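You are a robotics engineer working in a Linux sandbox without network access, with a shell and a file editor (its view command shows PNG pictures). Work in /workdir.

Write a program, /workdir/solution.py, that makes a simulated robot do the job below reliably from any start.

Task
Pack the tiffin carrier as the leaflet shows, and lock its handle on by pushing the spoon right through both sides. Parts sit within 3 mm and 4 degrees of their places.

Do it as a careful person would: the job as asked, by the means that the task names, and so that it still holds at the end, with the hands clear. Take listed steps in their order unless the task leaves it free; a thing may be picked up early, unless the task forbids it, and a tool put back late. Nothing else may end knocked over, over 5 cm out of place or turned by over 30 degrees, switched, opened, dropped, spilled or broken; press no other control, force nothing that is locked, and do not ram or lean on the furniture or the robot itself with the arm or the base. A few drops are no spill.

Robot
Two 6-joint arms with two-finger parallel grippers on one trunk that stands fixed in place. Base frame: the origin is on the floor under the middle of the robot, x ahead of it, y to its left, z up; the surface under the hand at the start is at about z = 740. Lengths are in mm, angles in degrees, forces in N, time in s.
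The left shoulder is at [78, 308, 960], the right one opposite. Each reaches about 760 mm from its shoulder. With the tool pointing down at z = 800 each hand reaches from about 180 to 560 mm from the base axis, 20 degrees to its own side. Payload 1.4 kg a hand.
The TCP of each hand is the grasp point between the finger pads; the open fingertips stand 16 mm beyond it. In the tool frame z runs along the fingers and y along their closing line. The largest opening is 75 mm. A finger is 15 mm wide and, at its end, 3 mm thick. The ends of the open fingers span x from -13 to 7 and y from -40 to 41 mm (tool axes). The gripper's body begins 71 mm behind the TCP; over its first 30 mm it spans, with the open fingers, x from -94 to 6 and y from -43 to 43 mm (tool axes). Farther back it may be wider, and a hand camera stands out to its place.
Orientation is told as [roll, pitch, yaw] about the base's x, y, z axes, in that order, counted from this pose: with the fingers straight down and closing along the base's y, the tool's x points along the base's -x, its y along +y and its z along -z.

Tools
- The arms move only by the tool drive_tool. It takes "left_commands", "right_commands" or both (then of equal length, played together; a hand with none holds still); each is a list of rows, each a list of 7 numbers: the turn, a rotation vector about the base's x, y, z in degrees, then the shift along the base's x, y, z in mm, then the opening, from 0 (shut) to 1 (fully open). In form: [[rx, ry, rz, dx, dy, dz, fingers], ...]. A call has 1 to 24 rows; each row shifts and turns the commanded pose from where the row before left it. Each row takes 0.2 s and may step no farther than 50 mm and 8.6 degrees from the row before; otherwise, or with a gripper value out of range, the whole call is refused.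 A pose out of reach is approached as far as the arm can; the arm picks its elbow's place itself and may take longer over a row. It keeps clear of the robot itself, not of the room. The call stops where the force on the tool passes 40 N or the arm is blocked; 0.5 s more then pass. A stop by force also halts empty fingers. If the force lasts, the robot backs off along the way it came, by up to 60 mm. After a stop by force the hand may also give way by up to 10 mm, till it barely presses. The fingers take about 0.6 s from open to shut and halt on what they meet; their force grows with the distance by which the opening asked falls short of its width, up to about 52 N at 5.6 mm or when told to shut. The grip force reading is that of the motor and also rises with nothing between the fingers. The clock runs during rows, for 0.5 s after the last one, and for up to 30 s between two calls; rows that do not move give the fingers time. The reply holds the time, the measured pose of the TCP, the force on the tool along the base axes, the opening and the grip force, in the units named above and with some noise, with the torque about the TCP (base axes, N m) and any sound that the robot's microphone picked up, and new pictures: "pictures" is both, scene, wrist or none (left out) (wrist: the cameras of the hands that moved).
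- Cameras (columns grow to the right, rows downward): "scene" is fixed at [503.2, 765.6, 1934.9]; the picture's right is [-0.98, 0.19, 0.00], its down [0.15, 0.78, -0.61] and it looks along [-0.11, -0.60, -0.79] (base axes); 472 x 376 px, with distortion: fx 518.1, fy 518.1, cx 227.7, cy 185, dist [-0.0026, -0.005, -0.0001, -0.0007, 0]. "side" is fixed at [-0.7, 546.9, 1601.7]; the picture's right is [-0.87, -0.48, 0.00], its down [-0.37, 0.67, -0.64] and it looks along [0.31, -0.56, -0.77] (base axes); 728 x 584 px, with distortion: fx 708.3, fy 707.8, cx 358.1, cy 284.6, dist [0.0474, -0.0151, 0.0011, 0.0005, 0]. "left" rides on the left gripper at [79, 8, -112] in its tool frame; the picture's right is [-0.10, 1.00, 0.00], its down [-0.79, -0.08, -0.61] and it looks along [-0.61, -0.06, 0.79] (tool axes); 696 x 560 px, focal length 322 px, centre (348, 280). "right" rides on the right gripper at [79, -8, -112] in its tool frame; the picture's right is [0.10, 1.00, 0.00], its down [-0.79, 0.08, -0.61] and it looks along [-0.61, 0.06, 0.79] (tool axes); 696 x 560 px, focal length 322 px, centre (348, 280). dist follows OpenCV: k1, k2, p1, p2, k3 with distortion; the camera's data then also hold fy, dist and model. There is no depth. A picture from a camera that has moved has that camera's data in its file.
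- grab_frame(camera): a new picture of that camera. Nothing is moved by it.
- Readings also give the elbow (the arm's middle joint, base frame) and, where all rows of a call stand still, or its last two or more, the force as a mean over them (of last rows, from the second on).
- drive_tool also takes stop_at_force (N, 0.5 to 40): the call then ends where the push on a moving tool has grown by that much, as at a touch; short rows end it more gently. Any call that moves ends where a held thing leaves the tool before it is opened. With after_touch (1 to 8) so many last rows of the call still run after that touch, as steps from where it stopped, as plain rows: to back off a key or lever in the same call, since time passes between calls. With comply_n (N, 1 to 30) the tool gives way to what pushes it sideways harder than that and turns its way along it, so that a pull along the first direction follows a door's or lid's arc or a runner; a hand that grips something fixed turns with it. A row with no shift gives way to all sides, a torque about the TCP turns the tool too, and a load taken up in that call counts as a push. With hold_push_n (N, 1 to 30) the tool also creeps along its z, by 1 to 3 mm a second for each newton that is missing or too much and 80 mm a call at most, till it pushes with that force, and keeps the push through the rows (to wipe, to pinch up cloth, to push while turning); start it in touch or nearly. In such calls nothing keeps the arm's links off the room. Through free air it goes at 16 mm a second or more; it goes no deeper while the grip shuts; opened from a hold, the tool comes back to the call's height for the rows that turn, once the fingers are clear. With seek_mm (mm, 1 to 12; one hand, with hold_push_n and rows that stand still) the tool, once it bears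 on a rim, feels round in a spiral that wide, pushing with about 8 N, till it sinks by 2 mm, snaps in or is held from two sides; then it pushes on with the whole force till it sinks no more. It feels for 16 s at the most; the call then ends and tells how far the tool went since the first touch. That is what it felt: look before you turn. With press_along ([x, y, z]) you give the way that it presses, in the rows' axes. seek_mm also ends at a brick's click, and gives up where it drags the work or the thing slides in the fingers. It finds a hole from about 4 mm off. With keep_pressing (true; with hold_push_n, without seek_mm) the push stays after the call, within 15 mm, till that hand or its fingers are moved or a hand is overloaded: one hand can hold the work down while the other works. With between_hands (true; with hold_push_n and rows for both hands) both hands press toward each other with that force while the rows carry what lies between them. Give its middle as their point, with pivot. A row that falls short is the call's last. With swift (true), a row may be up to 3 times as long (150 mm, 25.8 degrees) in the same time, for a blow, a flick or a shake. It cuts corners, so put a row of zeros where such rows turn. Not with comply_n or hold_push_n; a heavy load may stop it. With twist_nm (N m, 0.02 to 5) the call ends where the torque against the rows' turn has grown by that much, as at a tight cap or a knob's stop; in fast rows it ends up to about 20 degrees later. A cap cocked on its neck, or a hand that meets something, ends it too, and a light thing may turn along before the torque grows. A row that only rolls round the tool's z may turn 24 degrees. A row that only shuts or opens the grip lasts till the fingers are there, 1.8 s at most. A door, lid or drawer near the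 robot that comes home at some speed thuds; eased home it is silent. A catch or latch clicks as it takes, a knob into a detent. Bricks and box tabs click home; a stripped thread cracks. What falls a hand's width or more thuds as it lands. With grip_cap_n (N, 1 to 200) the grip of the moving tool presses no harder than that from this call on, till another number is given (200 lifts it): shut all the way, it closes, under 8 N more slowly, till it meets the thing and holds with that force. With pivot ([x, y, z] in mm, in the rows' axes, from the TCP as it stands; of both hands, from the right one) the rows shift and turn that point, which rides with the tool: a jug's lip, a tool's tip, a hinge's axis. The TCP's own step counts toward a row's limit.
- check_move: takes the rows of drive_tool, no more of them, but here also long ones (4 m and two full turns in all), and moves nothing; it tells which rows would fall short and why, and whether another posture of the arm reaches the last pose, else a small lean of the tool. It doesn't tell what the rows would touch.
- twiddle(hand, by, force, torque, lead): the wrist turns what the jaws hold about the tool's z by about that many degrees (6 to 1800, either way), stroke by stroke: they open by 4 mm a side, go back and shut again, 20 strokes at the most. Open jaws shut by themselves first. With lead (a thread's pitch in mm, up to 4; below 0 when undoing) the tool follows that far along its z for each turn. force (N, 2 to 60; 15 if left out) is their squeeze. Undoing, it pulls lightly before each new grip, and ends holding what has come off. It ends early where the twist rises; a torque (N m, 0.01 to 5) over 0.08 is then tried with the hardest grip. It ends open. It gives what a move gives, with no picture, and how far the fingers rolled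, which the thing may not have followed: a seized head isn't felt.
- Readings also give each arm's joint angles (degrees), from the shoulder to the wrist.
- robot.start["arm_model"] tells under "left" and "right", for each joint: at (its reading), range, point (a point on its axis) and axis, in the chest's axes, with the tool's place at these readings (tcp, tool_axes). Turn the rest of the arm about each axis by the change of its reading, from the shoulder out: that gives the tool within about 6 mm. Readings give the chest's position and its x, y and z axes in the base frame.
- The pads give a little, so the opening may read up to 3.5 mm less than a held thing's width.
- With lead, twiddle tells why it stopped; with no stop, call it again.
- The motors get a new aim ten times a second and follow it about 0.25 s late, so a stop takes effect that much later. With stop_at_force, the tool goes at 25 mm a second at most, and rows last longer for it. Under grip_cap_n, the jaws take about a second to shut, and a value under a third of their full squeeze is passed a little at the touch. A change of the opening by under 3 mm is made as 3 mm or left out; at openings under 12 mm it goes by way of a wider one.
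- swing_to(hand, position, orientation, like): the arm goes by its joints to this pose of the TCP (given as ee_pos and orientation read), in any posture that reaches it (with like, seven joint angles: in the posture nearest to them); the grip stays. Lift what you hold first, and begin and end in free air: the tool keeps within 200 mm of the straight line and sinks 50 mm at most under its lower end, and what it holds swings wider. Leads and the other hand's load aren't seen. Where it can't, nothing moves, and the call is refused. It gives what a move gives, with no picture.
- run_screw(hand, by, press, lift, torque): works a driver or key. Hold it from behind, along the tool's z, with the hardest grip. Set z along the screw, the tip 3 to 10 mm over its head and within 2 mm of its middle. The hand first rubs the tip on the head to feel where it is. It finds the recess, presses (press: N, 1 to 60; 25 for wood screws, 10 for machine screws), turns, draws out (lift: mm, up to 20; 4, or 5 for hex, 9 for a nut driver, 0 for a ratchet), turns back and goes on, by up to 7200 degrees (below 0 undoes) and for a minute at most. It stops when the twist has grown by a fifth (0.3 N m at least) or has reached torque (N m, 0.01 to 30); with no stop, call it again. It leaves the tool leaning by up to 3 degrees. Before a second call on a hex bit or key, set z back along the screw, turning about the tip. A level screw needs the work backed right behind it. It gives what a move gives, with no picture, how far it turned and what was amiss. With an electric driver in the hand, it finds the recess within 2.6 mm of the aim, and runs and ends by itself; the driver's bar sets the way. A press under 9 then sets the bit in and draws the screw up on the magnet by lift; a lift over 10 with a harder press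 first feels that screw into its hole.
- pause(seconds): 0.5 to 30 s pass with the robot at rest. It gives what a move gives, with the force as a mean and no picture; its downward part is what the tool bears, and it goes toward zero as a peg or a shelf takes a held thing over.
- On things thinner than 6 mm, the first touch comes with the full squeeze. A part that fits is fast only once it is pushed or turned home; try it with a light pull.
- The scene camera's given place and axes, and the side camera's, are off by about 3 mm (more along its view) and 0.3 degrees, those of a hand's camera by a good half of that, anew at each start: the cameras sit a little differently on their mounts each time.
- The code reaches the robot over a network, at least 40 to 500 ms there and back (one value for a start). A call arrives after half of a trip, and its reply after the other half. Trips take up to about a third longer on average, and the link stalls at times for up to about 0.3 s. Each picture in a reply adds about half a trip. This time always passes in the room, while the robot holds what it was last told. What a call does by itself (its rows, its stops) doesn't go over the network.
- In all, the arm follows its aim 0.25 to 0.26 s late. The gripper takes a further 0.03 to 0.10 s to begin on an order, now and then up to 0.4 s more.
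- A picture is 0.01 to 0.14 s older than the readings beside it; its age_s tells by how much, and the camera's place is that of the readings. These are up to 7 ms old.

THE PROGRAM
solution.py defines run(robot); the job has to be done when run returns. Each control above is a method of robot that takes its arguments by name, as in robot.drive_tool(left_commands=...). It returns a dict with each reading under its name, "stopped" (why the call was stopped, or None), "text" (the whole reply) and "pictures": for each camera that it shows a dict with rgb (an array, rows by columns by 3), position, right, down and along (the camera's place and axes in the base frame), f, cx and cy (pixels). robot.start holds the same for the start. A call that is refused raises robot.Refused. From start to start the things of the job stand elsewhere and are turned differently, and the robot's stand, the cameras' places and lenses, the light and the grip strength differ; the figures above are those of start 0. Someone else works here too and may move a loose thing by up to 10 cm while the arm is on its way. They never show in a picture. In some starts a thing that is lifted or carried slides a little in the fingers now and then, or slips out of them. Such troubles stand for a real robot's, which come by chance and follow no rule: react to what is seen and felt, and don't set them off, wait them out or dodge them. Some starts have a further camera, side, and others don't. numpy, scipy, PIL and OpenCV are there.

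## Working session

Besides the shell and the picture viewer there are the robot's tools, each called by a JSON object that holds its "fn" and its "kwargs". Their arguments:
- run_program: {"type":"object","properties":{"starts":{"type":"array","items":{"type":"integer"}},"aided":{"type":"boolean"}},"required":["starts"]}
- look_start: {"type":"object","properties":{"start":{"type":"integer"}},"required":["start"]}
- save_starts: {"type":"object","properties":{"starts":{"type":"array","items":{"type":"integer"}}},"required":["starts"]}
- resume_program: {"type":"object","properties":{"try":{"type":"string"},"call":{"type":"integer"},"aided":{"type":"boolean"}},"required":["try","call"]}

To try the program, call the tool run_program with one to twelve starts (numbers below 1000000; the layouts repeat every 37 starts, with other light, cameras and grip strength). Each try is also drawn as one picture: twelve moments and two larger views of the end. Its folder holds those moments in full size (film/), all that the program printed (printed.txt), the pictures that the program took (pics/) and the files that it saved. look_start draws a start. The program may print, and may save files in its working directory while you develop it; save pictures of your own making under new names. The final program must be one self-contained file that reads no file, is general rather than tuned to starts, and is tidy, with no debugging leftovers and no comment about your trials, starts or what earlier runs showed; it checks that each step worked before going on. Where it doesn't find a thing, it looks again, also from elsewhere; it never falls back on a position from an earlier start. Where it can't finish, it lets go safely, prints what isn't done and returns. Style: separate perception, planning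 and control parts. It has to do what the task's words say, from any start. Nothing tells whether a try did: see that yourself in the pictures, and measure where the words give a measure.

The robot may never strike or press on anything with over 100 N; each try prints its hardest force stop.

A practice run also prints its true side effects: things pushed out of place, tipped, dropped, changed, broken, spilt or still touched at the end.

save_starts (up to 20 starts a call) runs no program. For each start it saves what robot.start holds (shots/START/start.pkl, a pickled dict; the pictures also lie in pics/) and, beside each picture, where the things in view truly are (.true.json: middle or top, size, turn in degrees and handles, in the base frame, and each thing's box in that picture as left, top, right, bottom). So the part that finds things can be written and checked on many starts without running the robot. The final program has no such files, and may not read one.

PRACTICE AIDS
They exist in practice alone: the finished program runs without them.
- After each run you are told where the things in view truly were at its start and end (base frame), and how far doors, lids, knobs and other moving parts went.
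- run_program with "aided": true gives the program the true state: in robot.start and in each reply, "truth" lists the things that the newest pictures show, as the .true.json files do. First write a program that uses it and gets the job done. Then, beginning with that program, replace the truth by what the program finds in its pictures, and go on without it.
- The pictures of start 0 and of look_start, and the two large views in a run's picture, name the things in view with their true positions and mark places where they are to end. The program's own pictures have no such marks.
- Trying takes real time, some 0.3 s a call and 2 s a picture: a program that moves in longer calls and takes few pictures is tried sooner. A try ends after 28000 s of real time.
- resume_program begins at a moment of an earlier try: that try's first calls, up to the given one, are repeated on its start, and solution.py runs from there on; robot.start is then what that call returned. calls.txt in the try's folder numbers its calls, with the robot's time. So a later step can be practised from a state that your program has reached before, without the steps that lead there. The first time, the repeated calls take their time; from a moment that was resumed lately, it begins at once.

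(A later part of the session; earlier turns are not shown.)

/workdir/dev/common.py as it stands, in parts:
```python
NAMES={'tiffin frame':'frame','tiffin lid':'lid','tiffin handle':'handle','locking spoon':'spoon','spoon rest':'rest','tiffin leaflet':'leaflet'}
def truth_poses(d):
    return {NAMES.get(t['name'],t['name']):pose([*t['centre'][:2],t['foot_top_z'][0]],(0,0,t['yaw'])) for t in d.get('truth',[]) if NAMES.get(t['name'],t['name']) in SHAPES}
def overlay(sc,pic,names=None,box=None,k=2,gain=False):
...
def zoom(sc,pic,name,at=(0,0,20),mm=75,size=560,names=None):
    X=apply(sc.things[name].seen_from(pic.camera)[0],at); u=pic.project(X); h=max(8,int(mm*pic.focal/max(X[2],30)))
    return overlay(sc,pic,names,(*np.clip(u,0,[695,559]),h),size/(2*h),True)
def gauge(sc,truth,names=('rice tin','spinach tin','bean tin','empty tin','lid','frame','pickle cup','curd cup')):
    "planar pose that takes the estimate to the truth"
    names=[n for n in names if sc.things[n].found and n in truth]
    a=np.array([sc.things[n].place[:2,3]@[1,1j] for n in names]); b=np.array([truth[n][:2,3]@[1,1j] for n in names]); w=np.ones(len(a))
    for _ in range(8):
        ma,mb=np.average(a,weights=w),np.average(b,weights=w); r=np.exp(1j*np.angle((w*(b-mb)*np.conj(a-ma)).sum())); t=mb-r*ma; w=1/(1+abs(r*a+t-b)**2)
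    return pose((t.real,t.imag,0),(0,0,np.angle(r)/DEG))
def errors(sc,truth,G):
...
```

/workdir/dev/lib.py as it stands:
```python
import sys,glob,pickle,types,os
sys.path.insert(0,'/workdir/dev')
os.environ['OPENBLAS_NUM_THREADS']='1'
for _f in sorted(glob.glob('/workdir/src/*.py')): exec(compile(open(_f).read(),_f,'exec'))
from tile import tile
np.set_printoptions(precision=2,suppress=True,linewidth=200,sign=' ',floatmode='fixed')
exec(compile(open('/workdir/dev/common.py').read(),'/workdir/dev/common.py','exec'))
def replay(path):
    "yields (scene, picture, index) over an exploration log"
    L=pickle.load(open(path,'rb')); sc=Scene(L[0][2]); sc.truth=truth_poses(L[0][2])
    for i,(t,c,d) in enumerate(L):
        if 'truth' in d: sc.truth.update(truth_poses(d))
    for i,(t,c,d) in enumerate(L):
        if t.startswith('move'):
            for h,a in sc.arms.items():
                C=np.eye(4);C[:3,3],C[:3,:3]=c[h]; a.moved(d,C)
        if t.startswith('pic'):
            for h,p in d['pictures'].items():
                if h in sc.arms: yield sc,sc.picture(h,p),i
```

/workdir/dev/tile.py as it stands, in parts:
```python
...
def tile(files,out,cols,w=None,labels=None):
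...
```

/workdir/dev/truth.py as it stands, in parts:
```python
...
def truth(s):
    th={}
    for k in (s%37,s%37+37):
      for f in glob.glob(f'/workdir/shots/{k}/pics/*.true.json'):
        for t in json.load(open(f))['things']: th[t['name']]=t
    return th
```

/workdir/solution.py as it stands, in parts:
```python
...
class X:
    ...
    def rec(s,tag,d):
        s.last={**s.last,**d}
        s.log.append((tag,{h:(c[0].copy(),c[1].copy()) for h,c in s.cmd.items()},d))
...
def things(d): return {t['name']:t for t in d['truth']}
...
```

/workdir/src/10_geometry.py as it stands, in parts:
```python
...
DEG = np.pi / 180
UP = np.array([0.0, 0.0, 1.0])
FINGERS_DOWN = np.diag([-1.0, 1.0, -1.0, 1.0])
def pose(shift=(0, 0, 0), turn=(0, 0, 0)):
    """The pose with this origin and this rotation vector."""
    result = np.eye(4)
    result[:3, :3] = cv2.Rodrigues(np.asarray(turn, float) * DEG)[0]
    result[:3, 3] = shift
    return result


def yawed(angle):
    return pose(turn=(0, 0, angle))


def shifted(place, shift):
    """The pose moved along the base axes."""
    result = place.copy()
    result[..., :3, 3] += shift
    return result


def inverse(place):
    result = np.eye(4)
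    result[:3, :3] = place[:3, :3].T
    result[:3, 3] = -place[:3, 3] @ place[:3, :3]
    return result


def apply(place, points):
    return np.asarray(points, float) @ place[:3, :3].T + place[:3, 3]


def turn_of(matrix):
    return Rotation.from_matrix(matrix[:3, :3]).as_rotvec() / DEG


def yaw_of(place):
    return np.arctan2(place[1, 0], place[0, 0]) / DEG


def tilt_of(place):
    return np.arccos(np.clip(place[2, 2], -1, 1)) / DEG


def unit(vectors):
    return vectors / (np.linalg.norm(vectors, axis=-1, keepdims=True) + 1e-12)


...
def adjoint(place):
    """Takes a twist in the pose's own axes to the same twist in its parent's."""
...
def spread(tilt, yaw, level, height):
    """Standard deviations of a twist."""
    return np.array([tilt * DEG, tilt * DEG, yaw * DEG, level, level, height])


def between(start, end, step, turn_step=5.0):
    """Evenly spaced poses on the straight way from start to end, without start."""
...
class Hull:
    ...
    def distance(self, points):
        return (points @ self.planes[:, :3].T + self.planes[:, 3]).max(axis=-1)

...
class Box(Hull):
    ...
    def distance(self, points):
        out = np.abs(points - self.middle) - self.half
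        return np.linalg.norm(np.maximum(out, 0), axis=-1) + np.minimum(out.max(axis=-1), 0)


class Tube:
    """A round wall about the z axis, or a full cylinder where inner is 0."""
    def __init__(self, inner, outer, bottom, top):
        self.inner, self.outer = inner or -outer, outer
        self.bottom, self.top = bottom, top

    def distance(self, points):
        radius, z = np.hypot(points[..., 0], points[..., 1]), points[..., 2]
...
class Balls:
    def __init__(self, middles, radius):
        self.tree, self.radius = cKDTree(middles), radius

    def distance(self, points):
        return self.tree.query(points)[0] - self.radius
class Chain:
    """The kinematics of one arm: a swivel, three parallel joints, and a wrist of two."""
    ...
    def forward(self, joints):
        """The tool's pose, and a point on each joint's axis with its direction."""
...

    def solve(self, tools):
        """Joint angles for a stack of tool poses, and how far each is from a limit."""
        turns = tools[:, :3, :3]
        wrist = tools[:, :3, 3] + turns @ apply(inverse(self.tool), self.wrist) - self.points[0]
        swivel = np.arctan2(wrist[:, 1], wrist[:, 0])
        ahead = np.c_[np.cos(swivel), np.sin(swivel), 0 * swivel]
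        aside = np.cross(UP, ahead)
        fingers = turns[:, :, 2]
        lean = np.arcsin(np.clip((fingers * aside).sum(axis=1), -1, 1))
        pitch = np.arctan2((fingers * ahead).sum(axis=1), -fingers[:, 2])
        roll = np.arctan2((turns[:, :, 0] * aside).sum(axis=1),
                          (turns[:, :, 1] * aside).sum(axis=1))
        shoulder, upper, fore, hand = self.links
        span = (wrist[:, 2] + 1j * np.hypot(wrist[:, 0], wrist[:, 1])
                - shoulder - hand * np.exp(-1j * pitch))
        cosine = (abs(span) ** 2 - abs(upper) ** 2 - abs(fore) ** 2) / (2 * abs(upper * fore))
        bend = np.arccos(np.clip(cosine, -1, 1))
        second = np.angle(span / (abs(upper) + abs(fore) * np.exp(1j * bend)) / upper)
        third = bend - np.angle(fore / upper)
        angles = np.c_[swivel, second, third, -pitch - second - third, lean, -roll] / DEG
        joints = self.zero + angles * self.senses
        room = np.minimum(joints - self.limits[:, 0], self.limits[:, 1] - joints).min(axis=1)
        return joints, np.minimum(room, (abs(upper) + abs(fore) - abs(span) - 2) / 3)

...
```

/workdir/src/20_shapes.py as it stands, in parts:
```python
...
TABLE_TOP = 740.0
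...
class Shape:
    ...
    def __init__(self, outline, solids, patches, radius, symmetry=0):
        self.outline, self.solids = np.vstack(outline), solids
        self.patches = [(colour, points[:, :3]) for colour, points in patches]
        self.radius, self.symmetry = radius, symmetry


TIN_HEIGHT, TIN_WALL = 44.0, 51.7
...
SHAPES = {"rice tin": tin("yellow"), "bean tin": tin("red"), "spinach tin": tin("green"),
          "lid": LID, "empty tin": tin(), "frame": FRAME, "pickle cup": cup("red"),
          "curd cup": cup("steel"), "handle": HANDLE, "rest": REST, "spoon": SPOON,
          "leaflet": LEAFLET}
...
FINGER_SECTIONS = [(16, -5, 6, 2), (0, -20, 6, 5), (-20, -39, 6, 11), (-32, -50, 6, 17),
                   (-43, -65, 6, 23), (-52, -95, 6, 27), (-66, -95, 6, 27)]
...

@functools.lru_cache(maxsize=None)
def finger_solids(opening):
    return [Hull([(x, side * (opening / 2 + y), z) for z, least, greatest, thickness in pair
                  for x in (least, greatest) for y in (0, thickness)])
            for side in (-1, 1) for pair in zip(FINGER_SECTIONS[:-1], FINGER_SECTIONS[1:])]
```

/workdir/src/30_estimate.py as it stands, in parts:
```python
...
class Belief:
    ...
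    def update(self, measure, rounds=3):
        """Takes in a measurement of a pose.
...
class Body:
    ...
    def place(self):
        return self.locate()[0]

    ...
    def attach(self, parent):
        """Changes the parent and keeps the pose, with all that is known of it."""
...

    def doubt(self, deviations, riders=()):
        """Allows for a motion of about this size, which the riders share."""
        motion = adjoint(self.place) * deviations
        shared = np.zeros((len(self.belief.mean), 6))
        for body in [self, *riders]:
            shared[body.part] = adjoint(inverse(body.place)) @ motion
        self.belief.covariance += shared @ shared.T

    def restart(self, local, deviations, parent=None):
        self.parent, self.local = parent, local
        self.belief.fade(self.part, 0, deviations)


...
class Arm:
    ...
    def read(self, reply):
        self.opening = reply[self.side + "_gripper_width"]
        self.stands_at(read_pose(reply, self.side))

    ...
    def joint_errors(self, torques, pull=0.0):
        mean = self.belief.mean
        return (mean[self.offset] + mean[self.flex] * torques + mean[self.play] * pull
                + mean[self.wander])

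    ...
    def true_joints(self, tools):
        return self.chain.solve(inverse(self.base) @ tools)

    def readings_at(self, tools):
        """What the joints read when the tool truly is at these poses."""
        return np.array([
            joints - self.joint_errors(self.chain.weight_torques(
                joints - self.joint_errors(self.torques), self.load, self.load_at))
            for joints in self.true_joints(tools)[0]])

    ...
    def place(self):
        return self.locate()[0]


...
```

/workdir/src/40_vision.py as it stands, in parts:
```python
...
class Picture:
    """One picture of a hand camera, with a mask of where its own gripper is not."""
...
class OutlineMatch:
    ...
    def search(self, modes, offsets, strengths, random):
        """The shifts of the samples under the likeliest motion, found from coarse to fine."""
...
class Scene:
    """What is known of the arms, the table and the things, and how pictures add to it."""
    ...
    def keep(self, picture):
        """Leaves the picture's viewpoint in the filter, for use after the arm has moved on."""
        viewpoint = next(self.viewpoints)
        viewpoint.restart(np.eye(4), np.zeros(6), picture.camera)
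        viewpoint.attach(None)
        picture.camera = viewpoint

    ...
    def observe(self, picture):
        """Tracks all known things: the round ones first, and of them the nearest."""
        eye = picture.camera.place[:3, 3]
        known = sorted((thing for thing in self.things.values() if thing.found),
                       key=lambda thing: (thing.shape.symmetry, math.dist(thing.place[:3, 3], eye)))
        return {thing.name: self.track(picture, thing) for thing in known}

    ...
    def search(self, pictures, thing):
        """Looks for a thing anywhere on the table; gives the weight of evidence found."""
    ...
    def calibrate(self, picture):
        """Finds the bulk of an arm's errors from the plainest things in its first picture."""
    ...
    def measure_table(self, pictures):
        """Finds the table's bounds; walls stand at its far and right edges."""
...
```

```bash
cd /workdir && python3 - <<'E'
s=open('src/10_geometry.py').read()
s=s.replace('''    def solve(self, tools):
        """Joint angles for a stack of tool poses, and how far each is from a limit."""''','''    def solve(self, tools, errors=0.0):
        """Joint angles for a stack of tool poses, and how far each posture is from a limit."""''')
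s=s.replace('''        room = np.minimum(joints - self.limits[:, 0], self.limits[:, 1] - joints).min(axis=1)
''','''        least, greatest = self.limits.T + errors
        room = np.minimum(joints - least, greatest - joints).min(axis=1)
''')
open('src/10_geometry.py','w').write(s)
s=open('src/30_estimate.py').read()
s=s.replace("return self.chain.solve(inverse(self.base) @ tools)","return self.chain.solve(inverse(self.base) @ tools, self.joint_errors(self.torques))")
s=s.replace('''    def doubt(self, deviations, riders=()):
        """Allows for a motion of about this size, which the riders share."""
        motion = adjoint(self.place) * deviations
''','''    def doubt(self, deviations, riders=(), about=None):
        """Allows for a motion of this size, in its own or given axes, which the riders share."""
        motion = adjoint(self.place if about is None else about) * deviations
''')
open('src/30_estimate.py','w').write(s)
s=open('src/20_shapes.py').read()
s=s.replace('''        self.radius, self.symmetry = radius, symmetry
''','''        self.radius, self.symmetry = radius, symmetry
        self.points = np.vstack([self.outline[::3, :3], self.outline[::3, :3] * (1, 1, 0)])
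''')
s=s.rstrip()+'''


@functools.lru_cache(maxsize=None)
def hand_balls(opening):
    """Rows of a middle and a radius that cover the gripper, with more to spare farther back."""
    sections, balls = np.array(FINGER_SECTIONS[::-1]).T, []
    for z in (16, 10, 3, -5, -14, -23, -32, -42, -52):
        least, greatest, thickness = (np.interp(z, sections[0], row) for row in sections[1:])
        balls += [(x, side * (opening / 2 + y), z, 0) for side in (-1, 1) for y in (0, thickness)
                  for x in np.linspace(least, greatest, 2 + int((greatest - least) / 18))]
    balls += [(x, y, -78, 11) for x in np.linspace(-88, -3, 6) for y in np.linspace(-34, 34, 5)]
    balls += [(-44, 0, z, 28) for z in (-105, -125, -145)] + [(-84, 0, -98, 12)]
    balls += [(x, 0, -120, 10) for x in range(0, 75, 15)] + [(86, y, -120, 17) for y in (-8, 8)]
    balls = np.array(balls, float)
    balls[:, 3] += 1 + 0.03 * np.linalg.norm(balls[:, :3] - (0, 0, 16), axis=1)
    return balls

'''
open('src/20_shapes.py','w').write(s)
E
cat > src/50_planning.py <<'E'

# =============================================================================
# Planning
# =============================================================================


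class Trouble(Exception):
    """A step cannot go on as planned."""


class Workspace:
    """The room that one hand has among the things, the walls and the other arm."""

    def __init__(self, scene, side, ignored=()):
        self.arm, self.random = scene.arms[side], scene.random
        self.walls = scene.table[0, 0] + 640, scene.table[0, 1] + 3
        self.obstacles = [(inverse(thing.place), solid) for thing in scene.things.values()
                          if thing.found and thing.parent is not self.arm and thing not in ignored
                          for solid in thing.shape.solids]
        self.obstacles += [(np.eye(4), solid) for solid in TRUNK_SOLIDS]
        for arm in scene.arms.values():
            self.obstacles.append((inverse(arm.shoulder.place), SHOULDER_SOLID))
            if arm is not self.arm:
                hand = apply(arm.place, hand_balls(round(arm.opening))[::2, :3])
                forearm = arm.chain.balls(arm.joints[None])[0]
                self.obstacles += [(np.eye(4), Balls(hand, 35)), (np.eye(4), Balls(forearm, 65))]

    def clearance(self, tools, balls, joints=None):
        """For each tool pose, how far these balls, and the arm at these joints, stay clear."""
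        points = balls[:, :3] @ tools[:, :3, :3].transpose(0, 2, 1) + tools[:, None, :3, 3]
        radii = balls[:, 3]
        if joints is not None:
            forearm = apply(self.arm.base, self.arm.chain.balls(joints))
            points = np.concatenate([points, forearm], axis=1)
            radii = np.r_[radii, np.full(forearm.shape[1], Chain.BALL_RADIUS)]
        gaps = np.minimum(points[..., 2] - TABLE_TOP,
                          np.minimum(self.walls[0] - points[..., 0], points[..., 1] - self.walls[1]))
        gaps = np.minimum(gaps - radii, 40).min(axis=1)
        low, high = (points - radii[:, None]).min(axis=1), (points + radii[:, None]).max(axis=1)
        for to_local, solid in self.obstacles:
            corners = apply(inverse(to_local), solid.corners)
            near = np.maximum(corners.min(axis=0) - high, low - corners.max(axis=0)).max(axis=1) < gaps
            if near.any():
                distances = solid.distance(apply(to_local, points[near].reshape(-1, 3)))
                gaps[near] = np.minimum(gaps[near], (distances.reshape(-1, len(radii)) - radii).min(axis=1))
        return gaps

    def cost(self, tools, opening):
        """How awkward each tool pose is; infinite where it is out of reach or meets something."""
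        joints, room = self.arm.true_joints(tools)
        costs, usable = np.full(len(tools), np.inf), room > 3
        if usable.any():
            gaps = self.clearance(tools[usable], hand_balls(opening), joints[usable])
            costs[usable] = (np.where(gaps > 0, 30 / (abs(gaps) + 3), np.inf) + 40 / room[usable]
                             + ((joints[usable, 4] - 90) / 45) ** 2)
        return costs

    def route(self, start, goal, balls):
        """A short way of tool poses from start to goal, in reach and clear of everything."""
        ends = np.array([start, goal])
        joints, room = self.arm.true_joints(ends)
        end_gaps = self.clearance(ends, balls, joints)
        sweep = np.diff(joints[:, 0] - joints[:, 5])[0]
        best, best_slack = None, -8
        for corners, shares in self.detours(start[:3, 3], goal[:3, 3]):
            tools = swept(start, goal, sweep, corners, shares)
            joints, rooms = self.arm.true_joints(tools)
            if rooms.min() < min(2, room.min() - 0.5) or abs(np.diff(joints, axis=0)).max() > 15:
                continue
            away = np.linalg.norm(tools[:, None, :3, 3] - ends[:, :3, 3], axis=2)
            wanted = np.minimum((end_gaps - 1 + 0.15 * away).min(axis=1), 16)
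            slacks = self.clearance(tools, balls, joints) - wanted
            if slacks.min() > 0:
                return tools
            if slacks.min() > best_slack and (slacks + wanted > np.minimum(wanted, 0)).all():
                best, best_slack = tools, slacks.min()
        if best is None:
            raise Trouble("there is no clear way for the hand")
        return best

    def detours(self, start, goal):
        """Ways over two corners, the short ones first, with the share of the turn at each."""
        ways = []
        for size in np.linspace(0, 1, 400) ** 0.6:
            along = 0.5 + np.array([-0.5, 0.5]) * self.random.random(2) ** 0.4
            corners = start + along[:, None] * (goal - start)
            corners[:, :2] += size * (self.random.normal(0, 80, 2) + self.random.normal(0, 40, (2, 2)))
            level = min(start[2], goal[2]) + size * self.random.uniform(0, 320)
            corners[:, 2] = np.maximum(corners[:, 2], level)
            shares = np.sort(np.clip(along + size * self.random.normal(0, 0.3, 2), 0, 1))
            ways.append((np.vstack([start, corners, goal]), np.r_[0, shares, 1]))
        return sorted(ways, key=lambda way: np.linalg.norm(np.diff(way[0], axis=0), axis=1).sum())


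def swept(start, goal, sweep, corners, shares):
    """Tool poses along these corners that turn by about sweep round the vertical on the way."""
    rest = turn_of(yawed(-sweep)[:3, :3] @ goal[:3, :3] @ start[:3, :3].T)
    steps = np.maximum(np.linalg.norm(np.diff(corners, axis=0), axis=1) / 22,
                       np.diff(shares) * (abs(sweep) + np.linalg.norm(rest)) / 6).astype(int) + 1
    marks = np.r_[0, np.cumsum(steps)]
    *position, share = (np.interp(np.arange(1, marks[-1] + 1), marks, values)[:, None]
                        for values in [*corners.T, shares])
    turns = Rotation.from_rotvec(share * sweep * DEG * UP) * Rotation.from_rotvec(share * rest * DEG)
    tools = np.tile(np.eye(4), (len(share), 1, 1))
    tools[:, :3, :3], tools[:, :3, 3] = turns.as_matrix() @ start[:3, :3], np.hstack(position)
    return tools


def grasp(tip, heading=0.0, tilt=0.0, lean=0.0):
    """The tool's pose with its fingertips here, tilted ahead and leaning aside."""
    return (pose(tip, (0, 0, heading)) @ pose(turn=(lean, 0, 0)) @ pose(turn=(0, -tilt, 0))
            @ FINGERS_DOWN @ pose((0, 0, -16)))


def backed_off(tools, distance):
    """The tool drawn back halfway between straight up and along its fingers."""
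    return shifted(tools, distance * unit(UP - tools[..., :3, 2]))

E
python3 - <<'E'
s=open('/workdir/src/10_geometry.py').read()
s=s.replace('''        self.bottom, self.top = bottom, top
''','''        self.bottom, self.top = bottom, top
        self.corners = np.array(list(itertools.product(*[(-outer, outer)] * 2, (bottom, top))))
''').replace('''        self.tree, self.radius = cKDTree(middles), radius
''','''        self.tree, self.radius = cKDTree(middles), radius
        self.corners = np.vstack([middles - radius, middles + radius])
''')
open('/workdir/src/10_geometry.py','w').write(s)
s=open('/workdir/src/20_shapes.py').read()
s=s.replace('''

@functools.lru_cache(maxsize=None)
def finger_solids''','''TRUNK_SOLIDS = [Box((-200, 175), (-435, 435), (790, 870)), Tube(0, 60, 860, 1900)]
SHOULDER_SOLID = Tube(0, 75, -60, 90)


@functools.lru_cache(maxsize=None)
def finger_solids''')
open('/workdir/src/20_shapes.py','w').write(s)
E
cat > src/60_hand.py <<'E'

# =============================================================================
# Control: one hand
# =============================================================================


class Hand:
    """Brings one soft arm to true poses, against the friction in its joints."""

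    FRICTION = np.array([0.28, 0.9, 0.55, 0.55, 0.5, 0.4])
    RATTLE = FRICTION * [1, 1, -1, 1, 1, 1]
    FULL_OPENING = 75.0

    def __init__(self, robot, scene, side):
        self.robot, self.scene, self.side, self.arm = robot, scene, side, scene.arms[side]
        self.opening = robot.start[side + "_gripper_width"]
        self.sag = np.array([0, 0.1, 0.25, -0.2, 0, 0])

    def drive(self, commands, **options):
        """Plays a list of joint commands."""
        rows, last = [], self.arm.chain.forward(self.arm.command)[0]
        for command in commands:
            for tool in between(last, self.arm.chain.forward(command)[0], 48, 8.4):
                row = np.r_[turn_of(tool @ inverse(last)), tool[:3, 3] - last[:3, 3],
                            min(self.opening / self.FULL_OPENING, 1)]
                rows.append(row.tolist())
                last = tool
        self.arm.command = commands[-1]
        for first in range(0, len(rows), 24):
            reply = self.robot.drive_tool(**{self.side + "_commands": rows[first:first + 24]},
                                          **options)
            self.arm.read(reply)
            if reply["stopped"] or "out of reach" in reply["text"]:
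                self.arm.command = self.arm.joints - self.sag
                raise Trouble(f"the {self.side} arm was held up")

    def follow(self, tools):
        """Moves through true poses, each joint's command leading by what its friction takes."""
        joints = self.arm.readings_at(tools)
        ways = np.tanh(np.diff(joints, axis=0, prepend=[self.arm.joints]) / 0.03)
        commands = joints - self.sag + self.FRICTION * ways
        self.drive([*commands, commands[-1]])

    def slide(self, goal, step=12.0):
        self.follow(between(self.arm.place, goal, step, 3.0))

    def travel(self, goal, ignored=()):
        balls = hand_balls(round(max(self.opening, self.arm.opening)))
        for thing in self.scene.things.values():
            if thing.parent is self.arm:
                points = apply(thing.local, thing.shape.points)
                balls = np.vstack([balls, np.c_[points, np.full(len(points), 2)]])
        self.follow(Workspace(self.scene, self.side, ignored).route(self.arm.place, goal, balls))

    def ease(self, goal):
        """Makes a small move exactly: a fading rattle of the commands frees the joints."""
        joints = self.arm.readings_at(goal[None])[0]
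        sizes = np.r_[np.linspace(1.7, 0.9, 10) * np.resize([1, -1], 10), 0]
        self.drive(joints - self.sag + sizes[:, None] * self.RATTLE)
        self.sag = self.sag + 0.7 * np.clip(self.arm.joints - joints, -0.6, 0.6)

    def set_fingers(self, opening, **options):
        self.opening = opening
        self.drive([self.arm.command] * 2, **options)

    def picture(self):
        data = self.robot.grab_frame(camera=self.side)["pictures"][self.side]
        return self.scene.picture(self.side, data)

E
cat > src/70_job.py <<'E'

# =============================================================================
# Control: the job
# =============================================================================

PARKED = {"left": grasp((270, 330, 985), 0, 5), "right": grasp((260, -300, 985), 0, 5)}
LOOKOUTS = {"right": [((250, -290, 984), 0, 3), ((403, -290, 984), -5, 12), ((332, -127, 984), 55, 15)],
            "left": [((256, 120, 984), -5, 5), ((404, 150, 984), 0, 15), ((342, 66, 984), -60, 15)]}


class Job:
    def __init__(self, robot):
        self.scene = Scene(robot.start)
        self.things = self.scene.things
        self.hands = {side: Hand(robot, self.scene, side) for side in self.scene.arms}

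    def survey(self):
        scene, pictures = self.scene, []
        self.hands["left"].slide(PARKED["left"], 35)
        for side, lookouts in LOOKOUTS.items():
            hand = self.hands[side]
            for lookout in lookouts:
                hand.follow(between(hand.arm.place, grasp(*lookout), 30, 6))
                picture = hand.picture()
                if lookout is lookouts[0]:
                    scene.calibrate(picture)
                scene.observe(picture)
                for name in LANDMARKS:
                    if not self.things[name].found:
                        scene.search([picture], self.things[name])
                scene.keep(picture)
                pictures.append(picture)
            hand.follow(between(hand.arm.place, PARKED[side], 30, 6))
        scene.measure_table(pictures)
        for thing in self.things.values():
            if not thing.found:
                scene.search(pictures, thing)

E
cat > dev/hooks.py <<'E'

# ---- development only ----
import pickle, time, traceback, os
_LOG=open('log.txt','w',buffering=1)
np.set_printoptions(precision=1,suppress=True,linewidth=250,sign=' ',floatmode='fixed')
def log(*a): print(f'{_R.n:3d}',*a,file=_LOG)
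def six(E): return np.r_[E[:3,3],turn_of(E)]
class _Rec:
    def __init__(s,r):
        s.r=r; s.start=r.start; s.Refused=r.Refused; s.n=0; s.truth={}; s.raw={}; s.last=dict(r.start); s.calls=[('start',{},r.start)]; s.note(r.start); s.looks=[]
    def note(s,d):
        s.truth.update(truth_poses(d)); s.raw.update({NAMES.get(t['name'],t['name']):t for t in d.get('truth',[])}); s.last.update(d)
    def __getattr__(s,k):
        def f(**kw):
            d=getattr(s.r,k)(**kw); s.n+=1; s.note(d); s.calls.append((k,kw,{a:({c:{x:y for x,y in p.items() if x!='rgb'} for c,p in b.items()} if a=='pictures' else b) for a,b in d.items()}))
            t=d['text'].split('time:')[0].strip()
            if k!='grab_frame' and (t or d['stopped']): log('TEXT',t[:300])
            for a in d:
                if 'sound' in a or 'hear' in a: log('SOUND',d[a])
            return d
        return f
_observe=Scene.observe
def _obs(self,pic,*a,**k):
    m=_observe(self,pic,*a,**k)
    log('look',pic.arm.side[0],*[f'{k[:4]} {v:.2f}' for k,v in m.items() if v is not None])
    _R.looks.append(dict(n=_R.n,side=pic.arm.side,cam=pic.camera.place,tool=pic.arm.place,opening=pic.arm.opening,merits=m,things={n:t.place for n,t in self.things.items() if t.found},raw=dict(_R.raw)))
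    return m
Scene.observe=_obs
def _wrap(name):
    f=getattr(Hand,name)
    def g(self,goal,*a,**k):
        t0=time.process_time(); f(self,goal,*a,**k); T=self.arm.place
        log(name,self.side[0],goal[:3,3].round(),'err',T[:3,3]-goal[:3,3],turn_of(T@inverse(goal)),'F',_R.last[self.side+'_contact_force'],*([f'cpu {time.process_time()-t0:.1f}'] if time.process_time()-t0>1 else []))
    setattr(Hand,name,g)
for _n in ('slide','travel','ease'): _wrap(_n)
_sf=Hand.set_fingers
def _f(self,o,**k): _sf(self,o,**k); log('fingers',self.side[0],o,'->',self.arm.opening,_R.last[self.side+'_grasp_force'])
Hand.set_fingers=_f
def tr(n): t=_R.raw.get(n); return t and (n,t['centre'],t['yaw'],t['tilt'],t['foot_top_z'])
_run=run
def run(robot):
    global _R
    _R=_Rec(robot); t0=time.time()
    try: _run(_R)
    except BaseException: log(traceback.format_exc()); print(traceback.format_exc()[-600:])
    finally:
        log('END sim',_R.last['time'],'real',round(time.time()-t0),'cpu',round(time.process_time()))
        pickle.dump((_R.calls,_R.looks),open('rec.pkl','wb'))
E
cat > dev/build.py <<'E'
import sys,glob
# build.py            -> final program;  build.py dev [extra.py] -> with hooks
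s=''.join(open(f).read() for f in sorted(glob.glob('/workdir/src/*.py'))).rstrip()+'\n'
if len(sys.argv)>1:
    for f in ['common.py']+sys.argv[2:]+['hooks.py']: s+='\n'+open('/workdir/dev/'+f).read()
open('/workdir/solution.py','w').write(s); compile(s,'solution.py','exec')
E
cat > dev/view.py <<'E'
from lib import *
# view.py RUN[:start] cols w  call[,thing,mm[,x,y,z]] ...  overlays of recorded looks
r=sys.argv[1].split(':'); run=glob.glob(f'/workdir/runs/{int(r[0]):03d}_start{r[1] if r[1:] else "*"}')[0]
calls,looks=pickle.load(open(run+'/rec.pkl','rb')); sc=Scene(calls[0][2]); ims=[];lab=[]
files=[f for f in sorted(glob.glob(run+'/pics/*.png'),key=lambda f:int(f.split('/')[-1].split('_')[0])) if '/000_' not in f]
files=dict(zip([i for i,c in enumerate(calls) if i and c[2].get('pictures')][::-1],files[::-1]))
for a in sys.argv[4:]:
    a=a.split(','); L=min(looks,key=lambda l:abs(l['n']-int(a[0])))
    arm=sc.arms[L['side']]; arm.opening=L['opening']
    pic=Picture(arm,{**calls[L['n']][2]['pictures'][L['side']],'rgb':cv2.imread(files[L['n']])[...,::-1].copy()},[])
    pic.camera=next(sc.viewpoints); pic.camera.restart(L['cam'],np.zeros(6))
    for n,t in sc.things.items():
        t.found=n in L['things']
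        if t.found: t.restart(L['things'][n],np.zeros(6))
    if len(a)>1: ims.append(zoom(sc,pic,[n for n in SHAPES if n.startswith(a[1])][0],[float(v) for v in a[3:]] or (0,0,20),float(a[2])))
    else: ims.append(overlay(sc,pic))
    lab.append(f"{L['n']} {L['side']}")
tile(ims,'/workdir/v/a.png',int(sys.argv[2]),int(sys.argv[3]),lab)
E
cat > dev/x1.py <<'E'
def run(robot):
    job=Job(robot); job.survey(); sc=job.scene; T=sc.things
    G=gauge(sc,_R.truth); log(errors(sc,_R.truth,G))
    frame=T['frame']; below=frame; zs=8
    for name,side in (('rice tin','left'),('spinach tin','right'),('bean tin','left'),('empty tin','right')):
        h=job.hands[side]; t=T[name]; look=lambda: sc.observe(h.picture())
        W=Workspace(sc,side); best=[]
        goal=pose((*below.place[:2,3],740+zs),(0,0,yaw_of(frame.place)))
        for s in (-1,1):
            for tilt in (0,10,20,30):
                g=grasp((0,s*TIN_WALL,28),0,tilt)
                P=np.array([t.place@yawed(y)@g for y in range(0,360,10)]); c1=W.cost(P,20)+W.cost(backed_off(P,60),20)
                ys=[y+k for y in range(-30,31,5) for k in (0,180)]
                Q=np.array([goal@yawed(y)@g for y in ys]); c2=W.cost(Q,16)*2
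                best.append((c1.min()+c2.min()+abs(tilt-15)/10,s,tilt,c1.argmin()*10,ys[c2.argmin()]))
        log(name,sorted(best)[:3]); _,s,tilt,y1,y2=min(best); g=grasp((0,s*TIN_WALL,28),0,tilt)
        pick=lambda: t.place@yawed(y1)@g
        h.opening=20; h.travel(backed_off(pick(),60)); look()
        h.slide(backed_off(pick(),22)); look(); h.slide(pick(),8); look(); h.ease(pick()); look()
        h.set_fingers(0); t.attach(h.arm); t.doubt(spread(2,2,1.5,1.5),about=h.arm.place); look(); log('inhand',six(inverse(g)@yawed(-y1)@inverse(t.local)),tr(name))
        h.arm.load,h.arm.load_at=.25,apply(t.local,(0,0,15))
        h.slide(backed_off(h.arm.place,50)); t.doubt(spread(3,2,1.5,1.5),about=h.arm.place); look(); log('inhand',six(inverse(g)@yawed(-y1)@inverse(t.local)),tr(name),tilt_of(t.place))
        def target(dz,out=0): return shifted(pose((*below.place[:2,3],740+zs+dz),(0,0,yaw_of(frame.place)+y2-y1))@inverse(t.local),frame.place[:3,1]*out*s*np.sign(np.cos(y2*DEG)))
        def rep(tag): log(tag,'rel',six(inverse(frame.place)@t.place@yawed(y1-y2)),tr(name),tr('frame')[1:3])
        h.travel(target(22,75)); t.doubt(spread(1,1,.5,.5),about=h.arm.place); look(); rep('entry'); h.ease(target(14,60)); look(); rep('entry')
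        h.slide(target(14,20),8); look(); rep('mid'); h.slide(target(10),6); frame.doubt(spread(0,.3,.5,0)); look(); rep('hover')
        for k in range(2): h.ease(target(7)); look(); rep('hover')
        h.ease(target(0)); t.doubt(spread(1,1,.5,.5),about=h.arm.place); look(); rep('down')
        t.attach(None); h.arm.load=0; h.set_fingers(16); t.doubt(spread(2,1,2,2)); look(); rep('open')
        h.slide(backed_off(h.arm.place,45)); t.doubt(spread(1,1,1,1)); look(); rep('done')
        h.travel(PARKED[side]); below=t; zs+=40
E
python3 dev/build.py dev x1.py
```

```text
(no output)
```

{"fn": "run_program", "kwargs": {"starts": [4], "aided": true}}

```text
start 4: the program ran to its end; ended at 157 s after 79 calls; force stops 0; side effects: none; picture: runs/011_start4/film.png
truly, at the start (base frame, mm): tiffin frame middle [399.0, -22.0, 846.0], turned -89.0 degrees; rice tin middle [264.0, 231.0, 762.0], turned -70.0 degrees; spinach tin middle [260.0, -108.0, 762.0], turned -85.0 degrees; bean tin middle [505.0, 113.0, 762.0], turned -97.0 degrees; empty tin middle [425.0, -167.0, 762.0], turned -88.0 degrees; curd cup middle [219.0, -277.0, 753.0], turned -73.0 degrees; pickle cup middle [304.0, -203.0, 753.0], turned 91.0 degrees; tiffin lid middle [260.0, 84.0, 753.0], turned -78.0 degrees; tiffin handle middle [448.0, 239.0, 774.0], turned 30.0 degrees; locking spoon middle [544.0, -165.0, 760.0], turned -88.0 degrees; spoon rest middle [544.0, -153.0, 750.0], turned -88.0 degrees; tiffin leaflet middle [679.0, -41.0, 873.0], turned -91.0 degrees
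truly, at the end (base frame, mm): tiffin frame middle [398.0, -21.0, 846.0], turned -87.0 degrees; rice tin middle [399.0, -21.0, 770.0], turned -48.0 degrees; spinach tin middle [398.0, -21.0, 809.0], turned 9.0 degrees; bean tin middle [514.0, 94.0, 762.0], turned -141.0 degrees; empty tin middle [425.0, -167.0, 762.0], turned -88.0 degrees; curd cup middle [219.0, -277.0, 753.0], turned -73.0 degrees; pickle cup middle [304.0, -203.0, 753.0], turned 91.0 degrees; tiffin lid middle [260.0, 84.0, 753.0], turned -78.0 degrees; tiffin handle middle [448.0, 239.0, 774.0], turned 30.0 degrees; locking spoon middle [544.0, -165.0, 760.0], turned -88.0 degrees; spoon rest middle [544.0, -153.0, 750.0], turned -88.0 degrees
),60)); look()
                  ~~~~~~~~^^^^^^^^^^^^^^^^^^^^^^^
  File "solution.py", line 1297, in g
    t0=time.process_time(); f(self,goal,*a,**k); T=self.arm.place
                            ~^^^^^^^^^^^^^^^^^^
  File "solution.py", line 1140, in travel
    self.follow(Workspace(self.scene, self.side, ignored).route(self.arm.place, goal, balls))
                ~~~~~~~~~~~~~~~~~~~~~~~~~~~~~~~~~~~~~~~~~~~~~~~^^^^^^^^^^^^^^^^^^^^^^^^^^^^^
  File "solution.py", line 1047, in route
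    raise Trouble("there is no clear way for the hand")
<run_path>.Trouble: there is no clear way for the hand
```

```bash
cd /workdir && grep -v "^  \|Traceb" runs/011_start4/log.txt | sed 's/np.float64//g; s/np.int64//g; s/  */ /g' | cut -c1-210; wc -l solution.py
```

```text
 10 look l lid 0.73 rice 0.83 spin 0.90 bean 0.86 pick 0.87
 12 look l bean 0.86
 14 look l lid 0.78 bean 0.89 spin 0.91 pick 0.84
 15 {'rice tin': '0.3', 'bean tin': '0.2', 'spinach tin': '0.6', 'lid': '0.4', 'empty tin': '0.5', 'frame': '0.5/1', 'pickle cup': '0.2', 'curd cup': '0.6', 'handle': '0.5/-0', 'rest': '0.8/0', 'spoon': '0.7/0'
 15 rice tin [((22.108103816434554), 1, 10, (270), 200), ((30.041665514593454), -1, 20, (50), 170), ((30.544126164375186), 1, 20, (270), 190)]
 17 travel l [ 304.0 241.0 844.0] err [ 0.1 -0.1 -0.4] [-0.0 0.2 0.5] F [-0.1, 0.2, 1.9]
 18 look l rice 0.83 lid 0.69 bean 0.81 hand 0.65 leaf 0.65 spoo 0.51
 19 slide l [ 304.0 238.0 806.0] err [ 0.9 1.6 0.1] [ 0.2 0.2 0.1] F [-0.2, -1.1, 1.5]
 20 look l rice 0.79 lid 0.72 bean 0.83 hand 0.66 rest 0.45 leaf 0.69 spoo 0.44
 21 slide l [ 304.0 237.0 784.0] err [ 0.1 1.1 -0.8] [ 0.2 0.3 0.1] F [-0.1, 0.9, 1.7]
 22 look l rice 0.72 lid 0.71 bean 0.83 hand 0.60 rest 0.42 spoo 0.53
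 23 ease l [ 304.0 239.0 784.0] err [ 0.6 0.9 0.7] [ 0.0 0.1 0.1] F [0.1, -0.3, 1.0]
 24 look l rice 0.70 lid 0.67 bean 0.74 hand 0.59 rest 0.41 leaf 0.65 spoo 0.38
 25 fingers l 0 -> 3.6 57.9
 26 look l rice 0.79 bean 0.81 hand 0.58 rest 0.35 leaf 0.66 spoo 0.42
 26 inhand [ 0.9 -1.6 -0.7 0.2 0.0 0.4] ('rice tin', [265.0, 231.0, 762.0], -68.0, 0, [740.0, 784.0])
 27 slide l [ 303.0 245.0 834.0] err [ 1.0 -0.1 -1.9] [ 0.0 -0.3 -0.1] F [0.0, -1.7, -5.6]
 28 look l rice 0.81 bean 0.83 hand 0.65 fram 0.52 rest 0.60 leaf 0.69 spoo 0.42
 28 inhand [ 0.8 -1.7 -1.3 0.5 -0.1 0.6] ('rice tin', [267.0, 234.0, 809.0], -68.0, 1, [786.0, 833.0]) 0.4237699695243919
 29 travel l [ 509.0 9.0 815.0] err [-16.3 6.1 -10.4] [ 1.2 0.0 -0.4] F [-3.5, 1.1, 0.2]
 30 look l bean 0.14 rice 0.85 empt 0.44 pick 0.50 curd 0.68 fram 0.35
 30 entry rel [ 10.5 -49.6 14.1 0.6 -1.3 -1.0] ('rice tin', [450.0, -5.0, 779.0], -47.0, 1, [755.0, 802.0]) ([398.0, -22.0, 846.0], -88.0)
 31 ease l [ 496.0 11.0 807.0] err [ -6.5 9.4 -15.4] [ 1.2 0.5 0.1] F [2.4, -1.7, -3.7]
 32 look l bean 0.07 rice 0.49 empt 0.71 pick 0.53 fram 0.37
 32 entry rel [ 6.7 -54.9 9.7 -0.2 -0.7 0.1] ('rice tin', [455.0, -9.0, 775.0], -47.0, 0, [753.0, 797.0]) ([398.0, -22.0, 846.0], -88.0)
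 33 slide l [ 456.0 9.0 807.0] err [ 0.8 -0.5 -5.8] [ 0.2 -0.2 0.1] F [7.3, -5.7, -2.4]
 34 look l bean 0.10 rice 0.84 pick 0.11 fram 0.11
 34 mid rel [ 2.8 -16.7 12.8 0.5 -0.8 0.2] ('rice tin', [423.0, -18.0, 777.0], -47.0, 1, [754.0, 800.0]) ([398.0, -22.0, 846.0], -88.0)
 35 slide l [ 436.0 8.0 803.0] err [ 0.4 1.1 -7.5] [ 0.1 0.1 0.1] F [4.8, -4.5, -4.6]
 36 look l bean 0.13 rice 0.60 spin 0.25 fram 0.40
 36 hover rel [ 1.7 -6.3 11.5 -0.3 0.1 0.9] ('rice tin', [405.0, -19.0, 775.0], -47.0, 0, [752.0, 797.0]) ([398.0, -21.0, 846.0], -88.0)
 37 ease l [ 436.0 8.0 800.0] err [-2.6 1.8 -6.0] [ 0.5 0.2 0.2] F [-2.5, 2.3, -2.8]
 38 look l bean 0.13 rice 0.66 spin 0.44 curd 0.00 fram 0.42
 38 hover rel [ 1.7 0.7 11.7 -0.0 -0.2 0.3] ('rice tin', [398.0, -19.0, 774.0], -47.0, 1, [752.0, 797.0]) ([398.0, -21.0, 846.0], -87.0)
 39 ease l [ 436.0 7.0 800.0] err [-1.4 0.9 -5.2] [ 0.3 0.1 -0.3] F [4.2, -4.0, -3.4]
 40 look l bean 0.06 rice 0.73 spin 0.53 fram 0.41
 40 hover rel [ 1.3 1.2 10.5 0.2 -0.2 -0.1] ('rice tin', [398.0, -20.0, 773.0], -48.0, 1, [750.0, 795.0]) ([398.0, -21.0, 846.0], -87.0)
 41 ease l [ 436.0 7.0 793.0] err [ 0.5 1.1 -0.6] [-0.1 0.2 -0.1] F [0.6, -1.0, -2.6]
 42 look l bean 0.08 rice 0.72 spin 0.48 fram 0.41
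 42 down rel [ 0.2 -0.2 8.1 0.1 0.2 -0.3] ('rice tin', [399.0, -20.0, 770.0], -48.0, 0, [748.0, 793.0]) ([398.0, -20.0, 846.0], -87.0)
 43 fingers l 16 -> 16.6 0.0
 44 look l bean 0.11 rice 0.59 fram 0.46
 44 open rel [-0.5 0.3 7.3 0.4 0.7 -0.3] ('rice tin', [399.0, -20.0, 770.0], -48.0, 0, [748.0, 792.0]) ([398.0, -20.0, 846.0], -87.0)
 45 slide l [ 435.0 11.0 838.0] err [-3.2 -2.0 3.6] [-0.0 -0.1 -0.2] F [0.7, -0.8, -1.9]
 46 look l bean 0.09 rice 0.76 spin 0.71 curd 0.05 fram 0.37 leaf 0.68
 46 done rel [-0.6 0.2 7.0 -0.0 0.6 -0.1] ('rice tin', [399.0, -20.0, 770.0], -48.0, 0, [748.0, 792.0]) ([398.0, -20.0, 846.0], -87.0)
 48 travel l [ 269.0 330.0 1001.0] err [-3.8 -3.6 5.9] [-0.2 -0.3 -0.0] F [2.3, -0.2, 1.3]
 48 spinach tin [((17.73690565639237), 1, 0, (20), 20), ((20.247589393947855), 1, 10, (310), 20), ((20.338269537860555), -1, 10, (100), -20)]
 49 travel r [233.0 -53.0 844.0] err [ 0.2 2.0 -0.2] [-0.0 -0.3 0.0] F [-1.4, -2.6, 0.3]
 50 look r spin 0.87 pick 0.83 lid 0.73 empt 0.75 rest 0.59 spoo 0.39
 51 slide r [232.0 -53.0 806.0] err [ 1.2 -0.8 0.7] [-0.3 -0.2 0.1] F [-0.8, 0.3, 1.9]
 52 look r spin 0.84 pick 0.81 lid 0.74 empt 0.67 spoo 0.55
 53 slide r [233.0 -53.0 784.0] err [-1.3 -1.0 -0.0] [-0.1 0.0 0.0] F [0.9, -0.9, 0.9]
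 54 look r spin 0.83 pick 0.84 lid 0.70 empt 0.59 hand 0.27 spoo 0.37
 55 ease r [233.0 -53.0 784.0] err [ 0.0 -0.8 -0.1] [-0.2 -0.0 0.1] F [-0.5, -1.2, 0.5]
 56 look r spin 0.82 pick 0.83 lid 0.70 empt 0.54 spoo 0.37
 57 fingers r 0 -> 4.0 57.7
 58 look r spin 0.89 pick 0.85 lid 0.71 empt 0.63 spoo 0.36
 58 inhand [ 2.0 -0.9 0.6 0.5 -0.2 4.9] ('spinach tin', [265.0, -105.0, 762.0], -78.0, 0, [740.0, 784.0])
 59 slide r [233.0 -54.0 834.0] err [ 0.9 0.5 -1.9] [ 0.2 0.0 0.0] F [0.2, -0.1, -4.7]
 60 look r spin 0.87 pick 0.86 lid 0.74 empt 0.74 rest 0.57 spoo 0.52
 60 inhand [ 2.0 -1.1 0.7 1.2 -0.5 4.9] ('spinach tin', [266.0, -103.0, 809.0], -78.0, 1, [786.0, 832.0]) 1.2594816829028652
 61 travel r [269.0 -39.0 853.0] err [-3.3 -2.5 -4.8] [-0.7 1.6 -0.3] F [-1.6, -2.8, -3.1]
 62 look r spin 0.88 rice 0.93 fram 0.47 hand 0.49
 62 entry rel [-4.6 80.8 63.7 1.9 0.2 -0.3] ('spinach tin', [318.0, -26.0, 825.0], 7.0, 2, [802.0, 849.0]) ([398.0, -20.0, 846.0], -87.0)
 63 ease r [284.0 -38.0 846.0] err [-5.2 -1.1 -4.8] [-0.4 1.5 0.3] F [-0.6, -0.4, -2.6]
 64 look r spin 0.89 rice 0.92 bean 0.15 fram 0.52 hand 0.53
 64 entry rel [-1.6 66.4 55.8 1.6 -0.0 0.0] ('spinach tin', [332.0, -23.0, 818.0], 8.0, 1, [794.0, 841.0]) ([398.0, -20.0, 846.0], -87.0)
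 65 slide r [324.0 -36.0 846.0] err [-1.5 -0.4 -0.7] [-0.1 0.8 0.1] F [-1.4, -1.9, -1.9]
 66 look r spin 0.91 bean 0.01 fram 0.48 hand 0.48
 66 mid rel [-0.2 22.2 61.0 0.6 -0.2 0.1] ('spinach tin', [376.0, -21.0, 823.0], 8.0, 1, [800.0, 845.0]) ([398.0, -20.0, 846.0], -87.0)
 67 slide r [344.0 -35.0 842.0] err [ 0.1 -2.1 -1.2] [-0.2 0.8 0.2] F [-2.7, -2.5, -2.2]
 68 look r spin 0.66 fram 0.64
 68 hover rel [-2.0 1.4 56.5 0.5 -0.0 -0.9] ('spinach tin', [397.0, -22.0, 818.0], 8.0, 1, [795.0, 841.0]) ([398.0, -20.0, 846.0], -87.0)
 69 ease r [343.0 -37.0 839.0] err [-1.6 -1.0 -2.5] [-0.1 0.8 -0.0] F [-0.5, -0.6, -2.5]
 70 look r spin 0.77 fram 0.65
 70 hover rel [-1.9 2.8 52.1 0.7 -0.1 -0.2] ('spinach tin', [396.0, -22.0, 814.0], 9.0, 1, [791.0, 837.0]) ([398.0, -20.0, 846.0], -87.0)
 71 ease r [343.0 -37.0 839.0] err [-1.3 -1.2 -2.4] [-0.2 0.6 0.1] F [1.4, 2.1, -2.4]
 72 look r spin 0.77 fram 0.65
 72 hover rel [-1.7 2.8 52.0 0.5 0.1 0.1] ('spinach tin', [395.0, -22.0, 814.0], 9.0, 1, [791.0, 837.0]) ([398.0, -21.0, 846.0], -87.0)
 73 ease r [343.0 -37.0 832.0] err [ 0.4 0.9 1.4] [ 0.1 0.1 0.1] F [0.8, 1.1, -2.6]
 74 look r spin 0.78 fram 0.69
 74 down rel [ 0.4 0.5 49.4 0.4 -0.3 -0.0] ('spinach tin', [398.0, -20.0, 811.0], 9.0, 0, [789.0, 834.0]) ([398.0, -21.0, 846.0], -87.0)
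 75 fingers r 16 -> 15.8 0.1
 76 look r spin 0.69 rice 0.48 lid 0.57 fram 0.69
 76 open rel [ 0.5 -0.5 46.1 0.3 -0.3 0.1] ('spinach tin', [398.0, -21.0, 809.0], 9.0, 0, [787.0, 831.0]) ([398.0, -21.0, 846.0], -87.0)
 77 slide r [343.0 -37.0 879.0] err [ 3.2 2.0 3.8] [ 0.9 -1.0 -0.1] F [0.1, 0.1, -1.7]
 78 look r spin 0.74 lid 0.66 bean 0.06 fram 0.67 hand 0.40
 78 done rel [ 0.7 -0.3 45.9 0.7 -0.6 0.3] ('spinach tin', [398.0, -21.0, 809.0], 9.0, 0, [787.0, 831.0]) ([398.0, -21.0, 846.0], -87.0)
 79 travel r [ 259.0 -300.0 1001.0] err [ 1.3 -0.9 3.4] [-0.6 -1.7 -0.2] F [-0.7, -0.1, -1.4]
 79 bean tin [((16.796419993589673), -1, 10, (250), 155), ((17.448505955602762), -1, 0, (240), 150), ((20.13437440088405), -1, 20, (310), 170)]
<run_path>.Trouble: there is no clear way for the hand

 79 END sim 157.2 real 188 cpu 13
1313 solution.py
```

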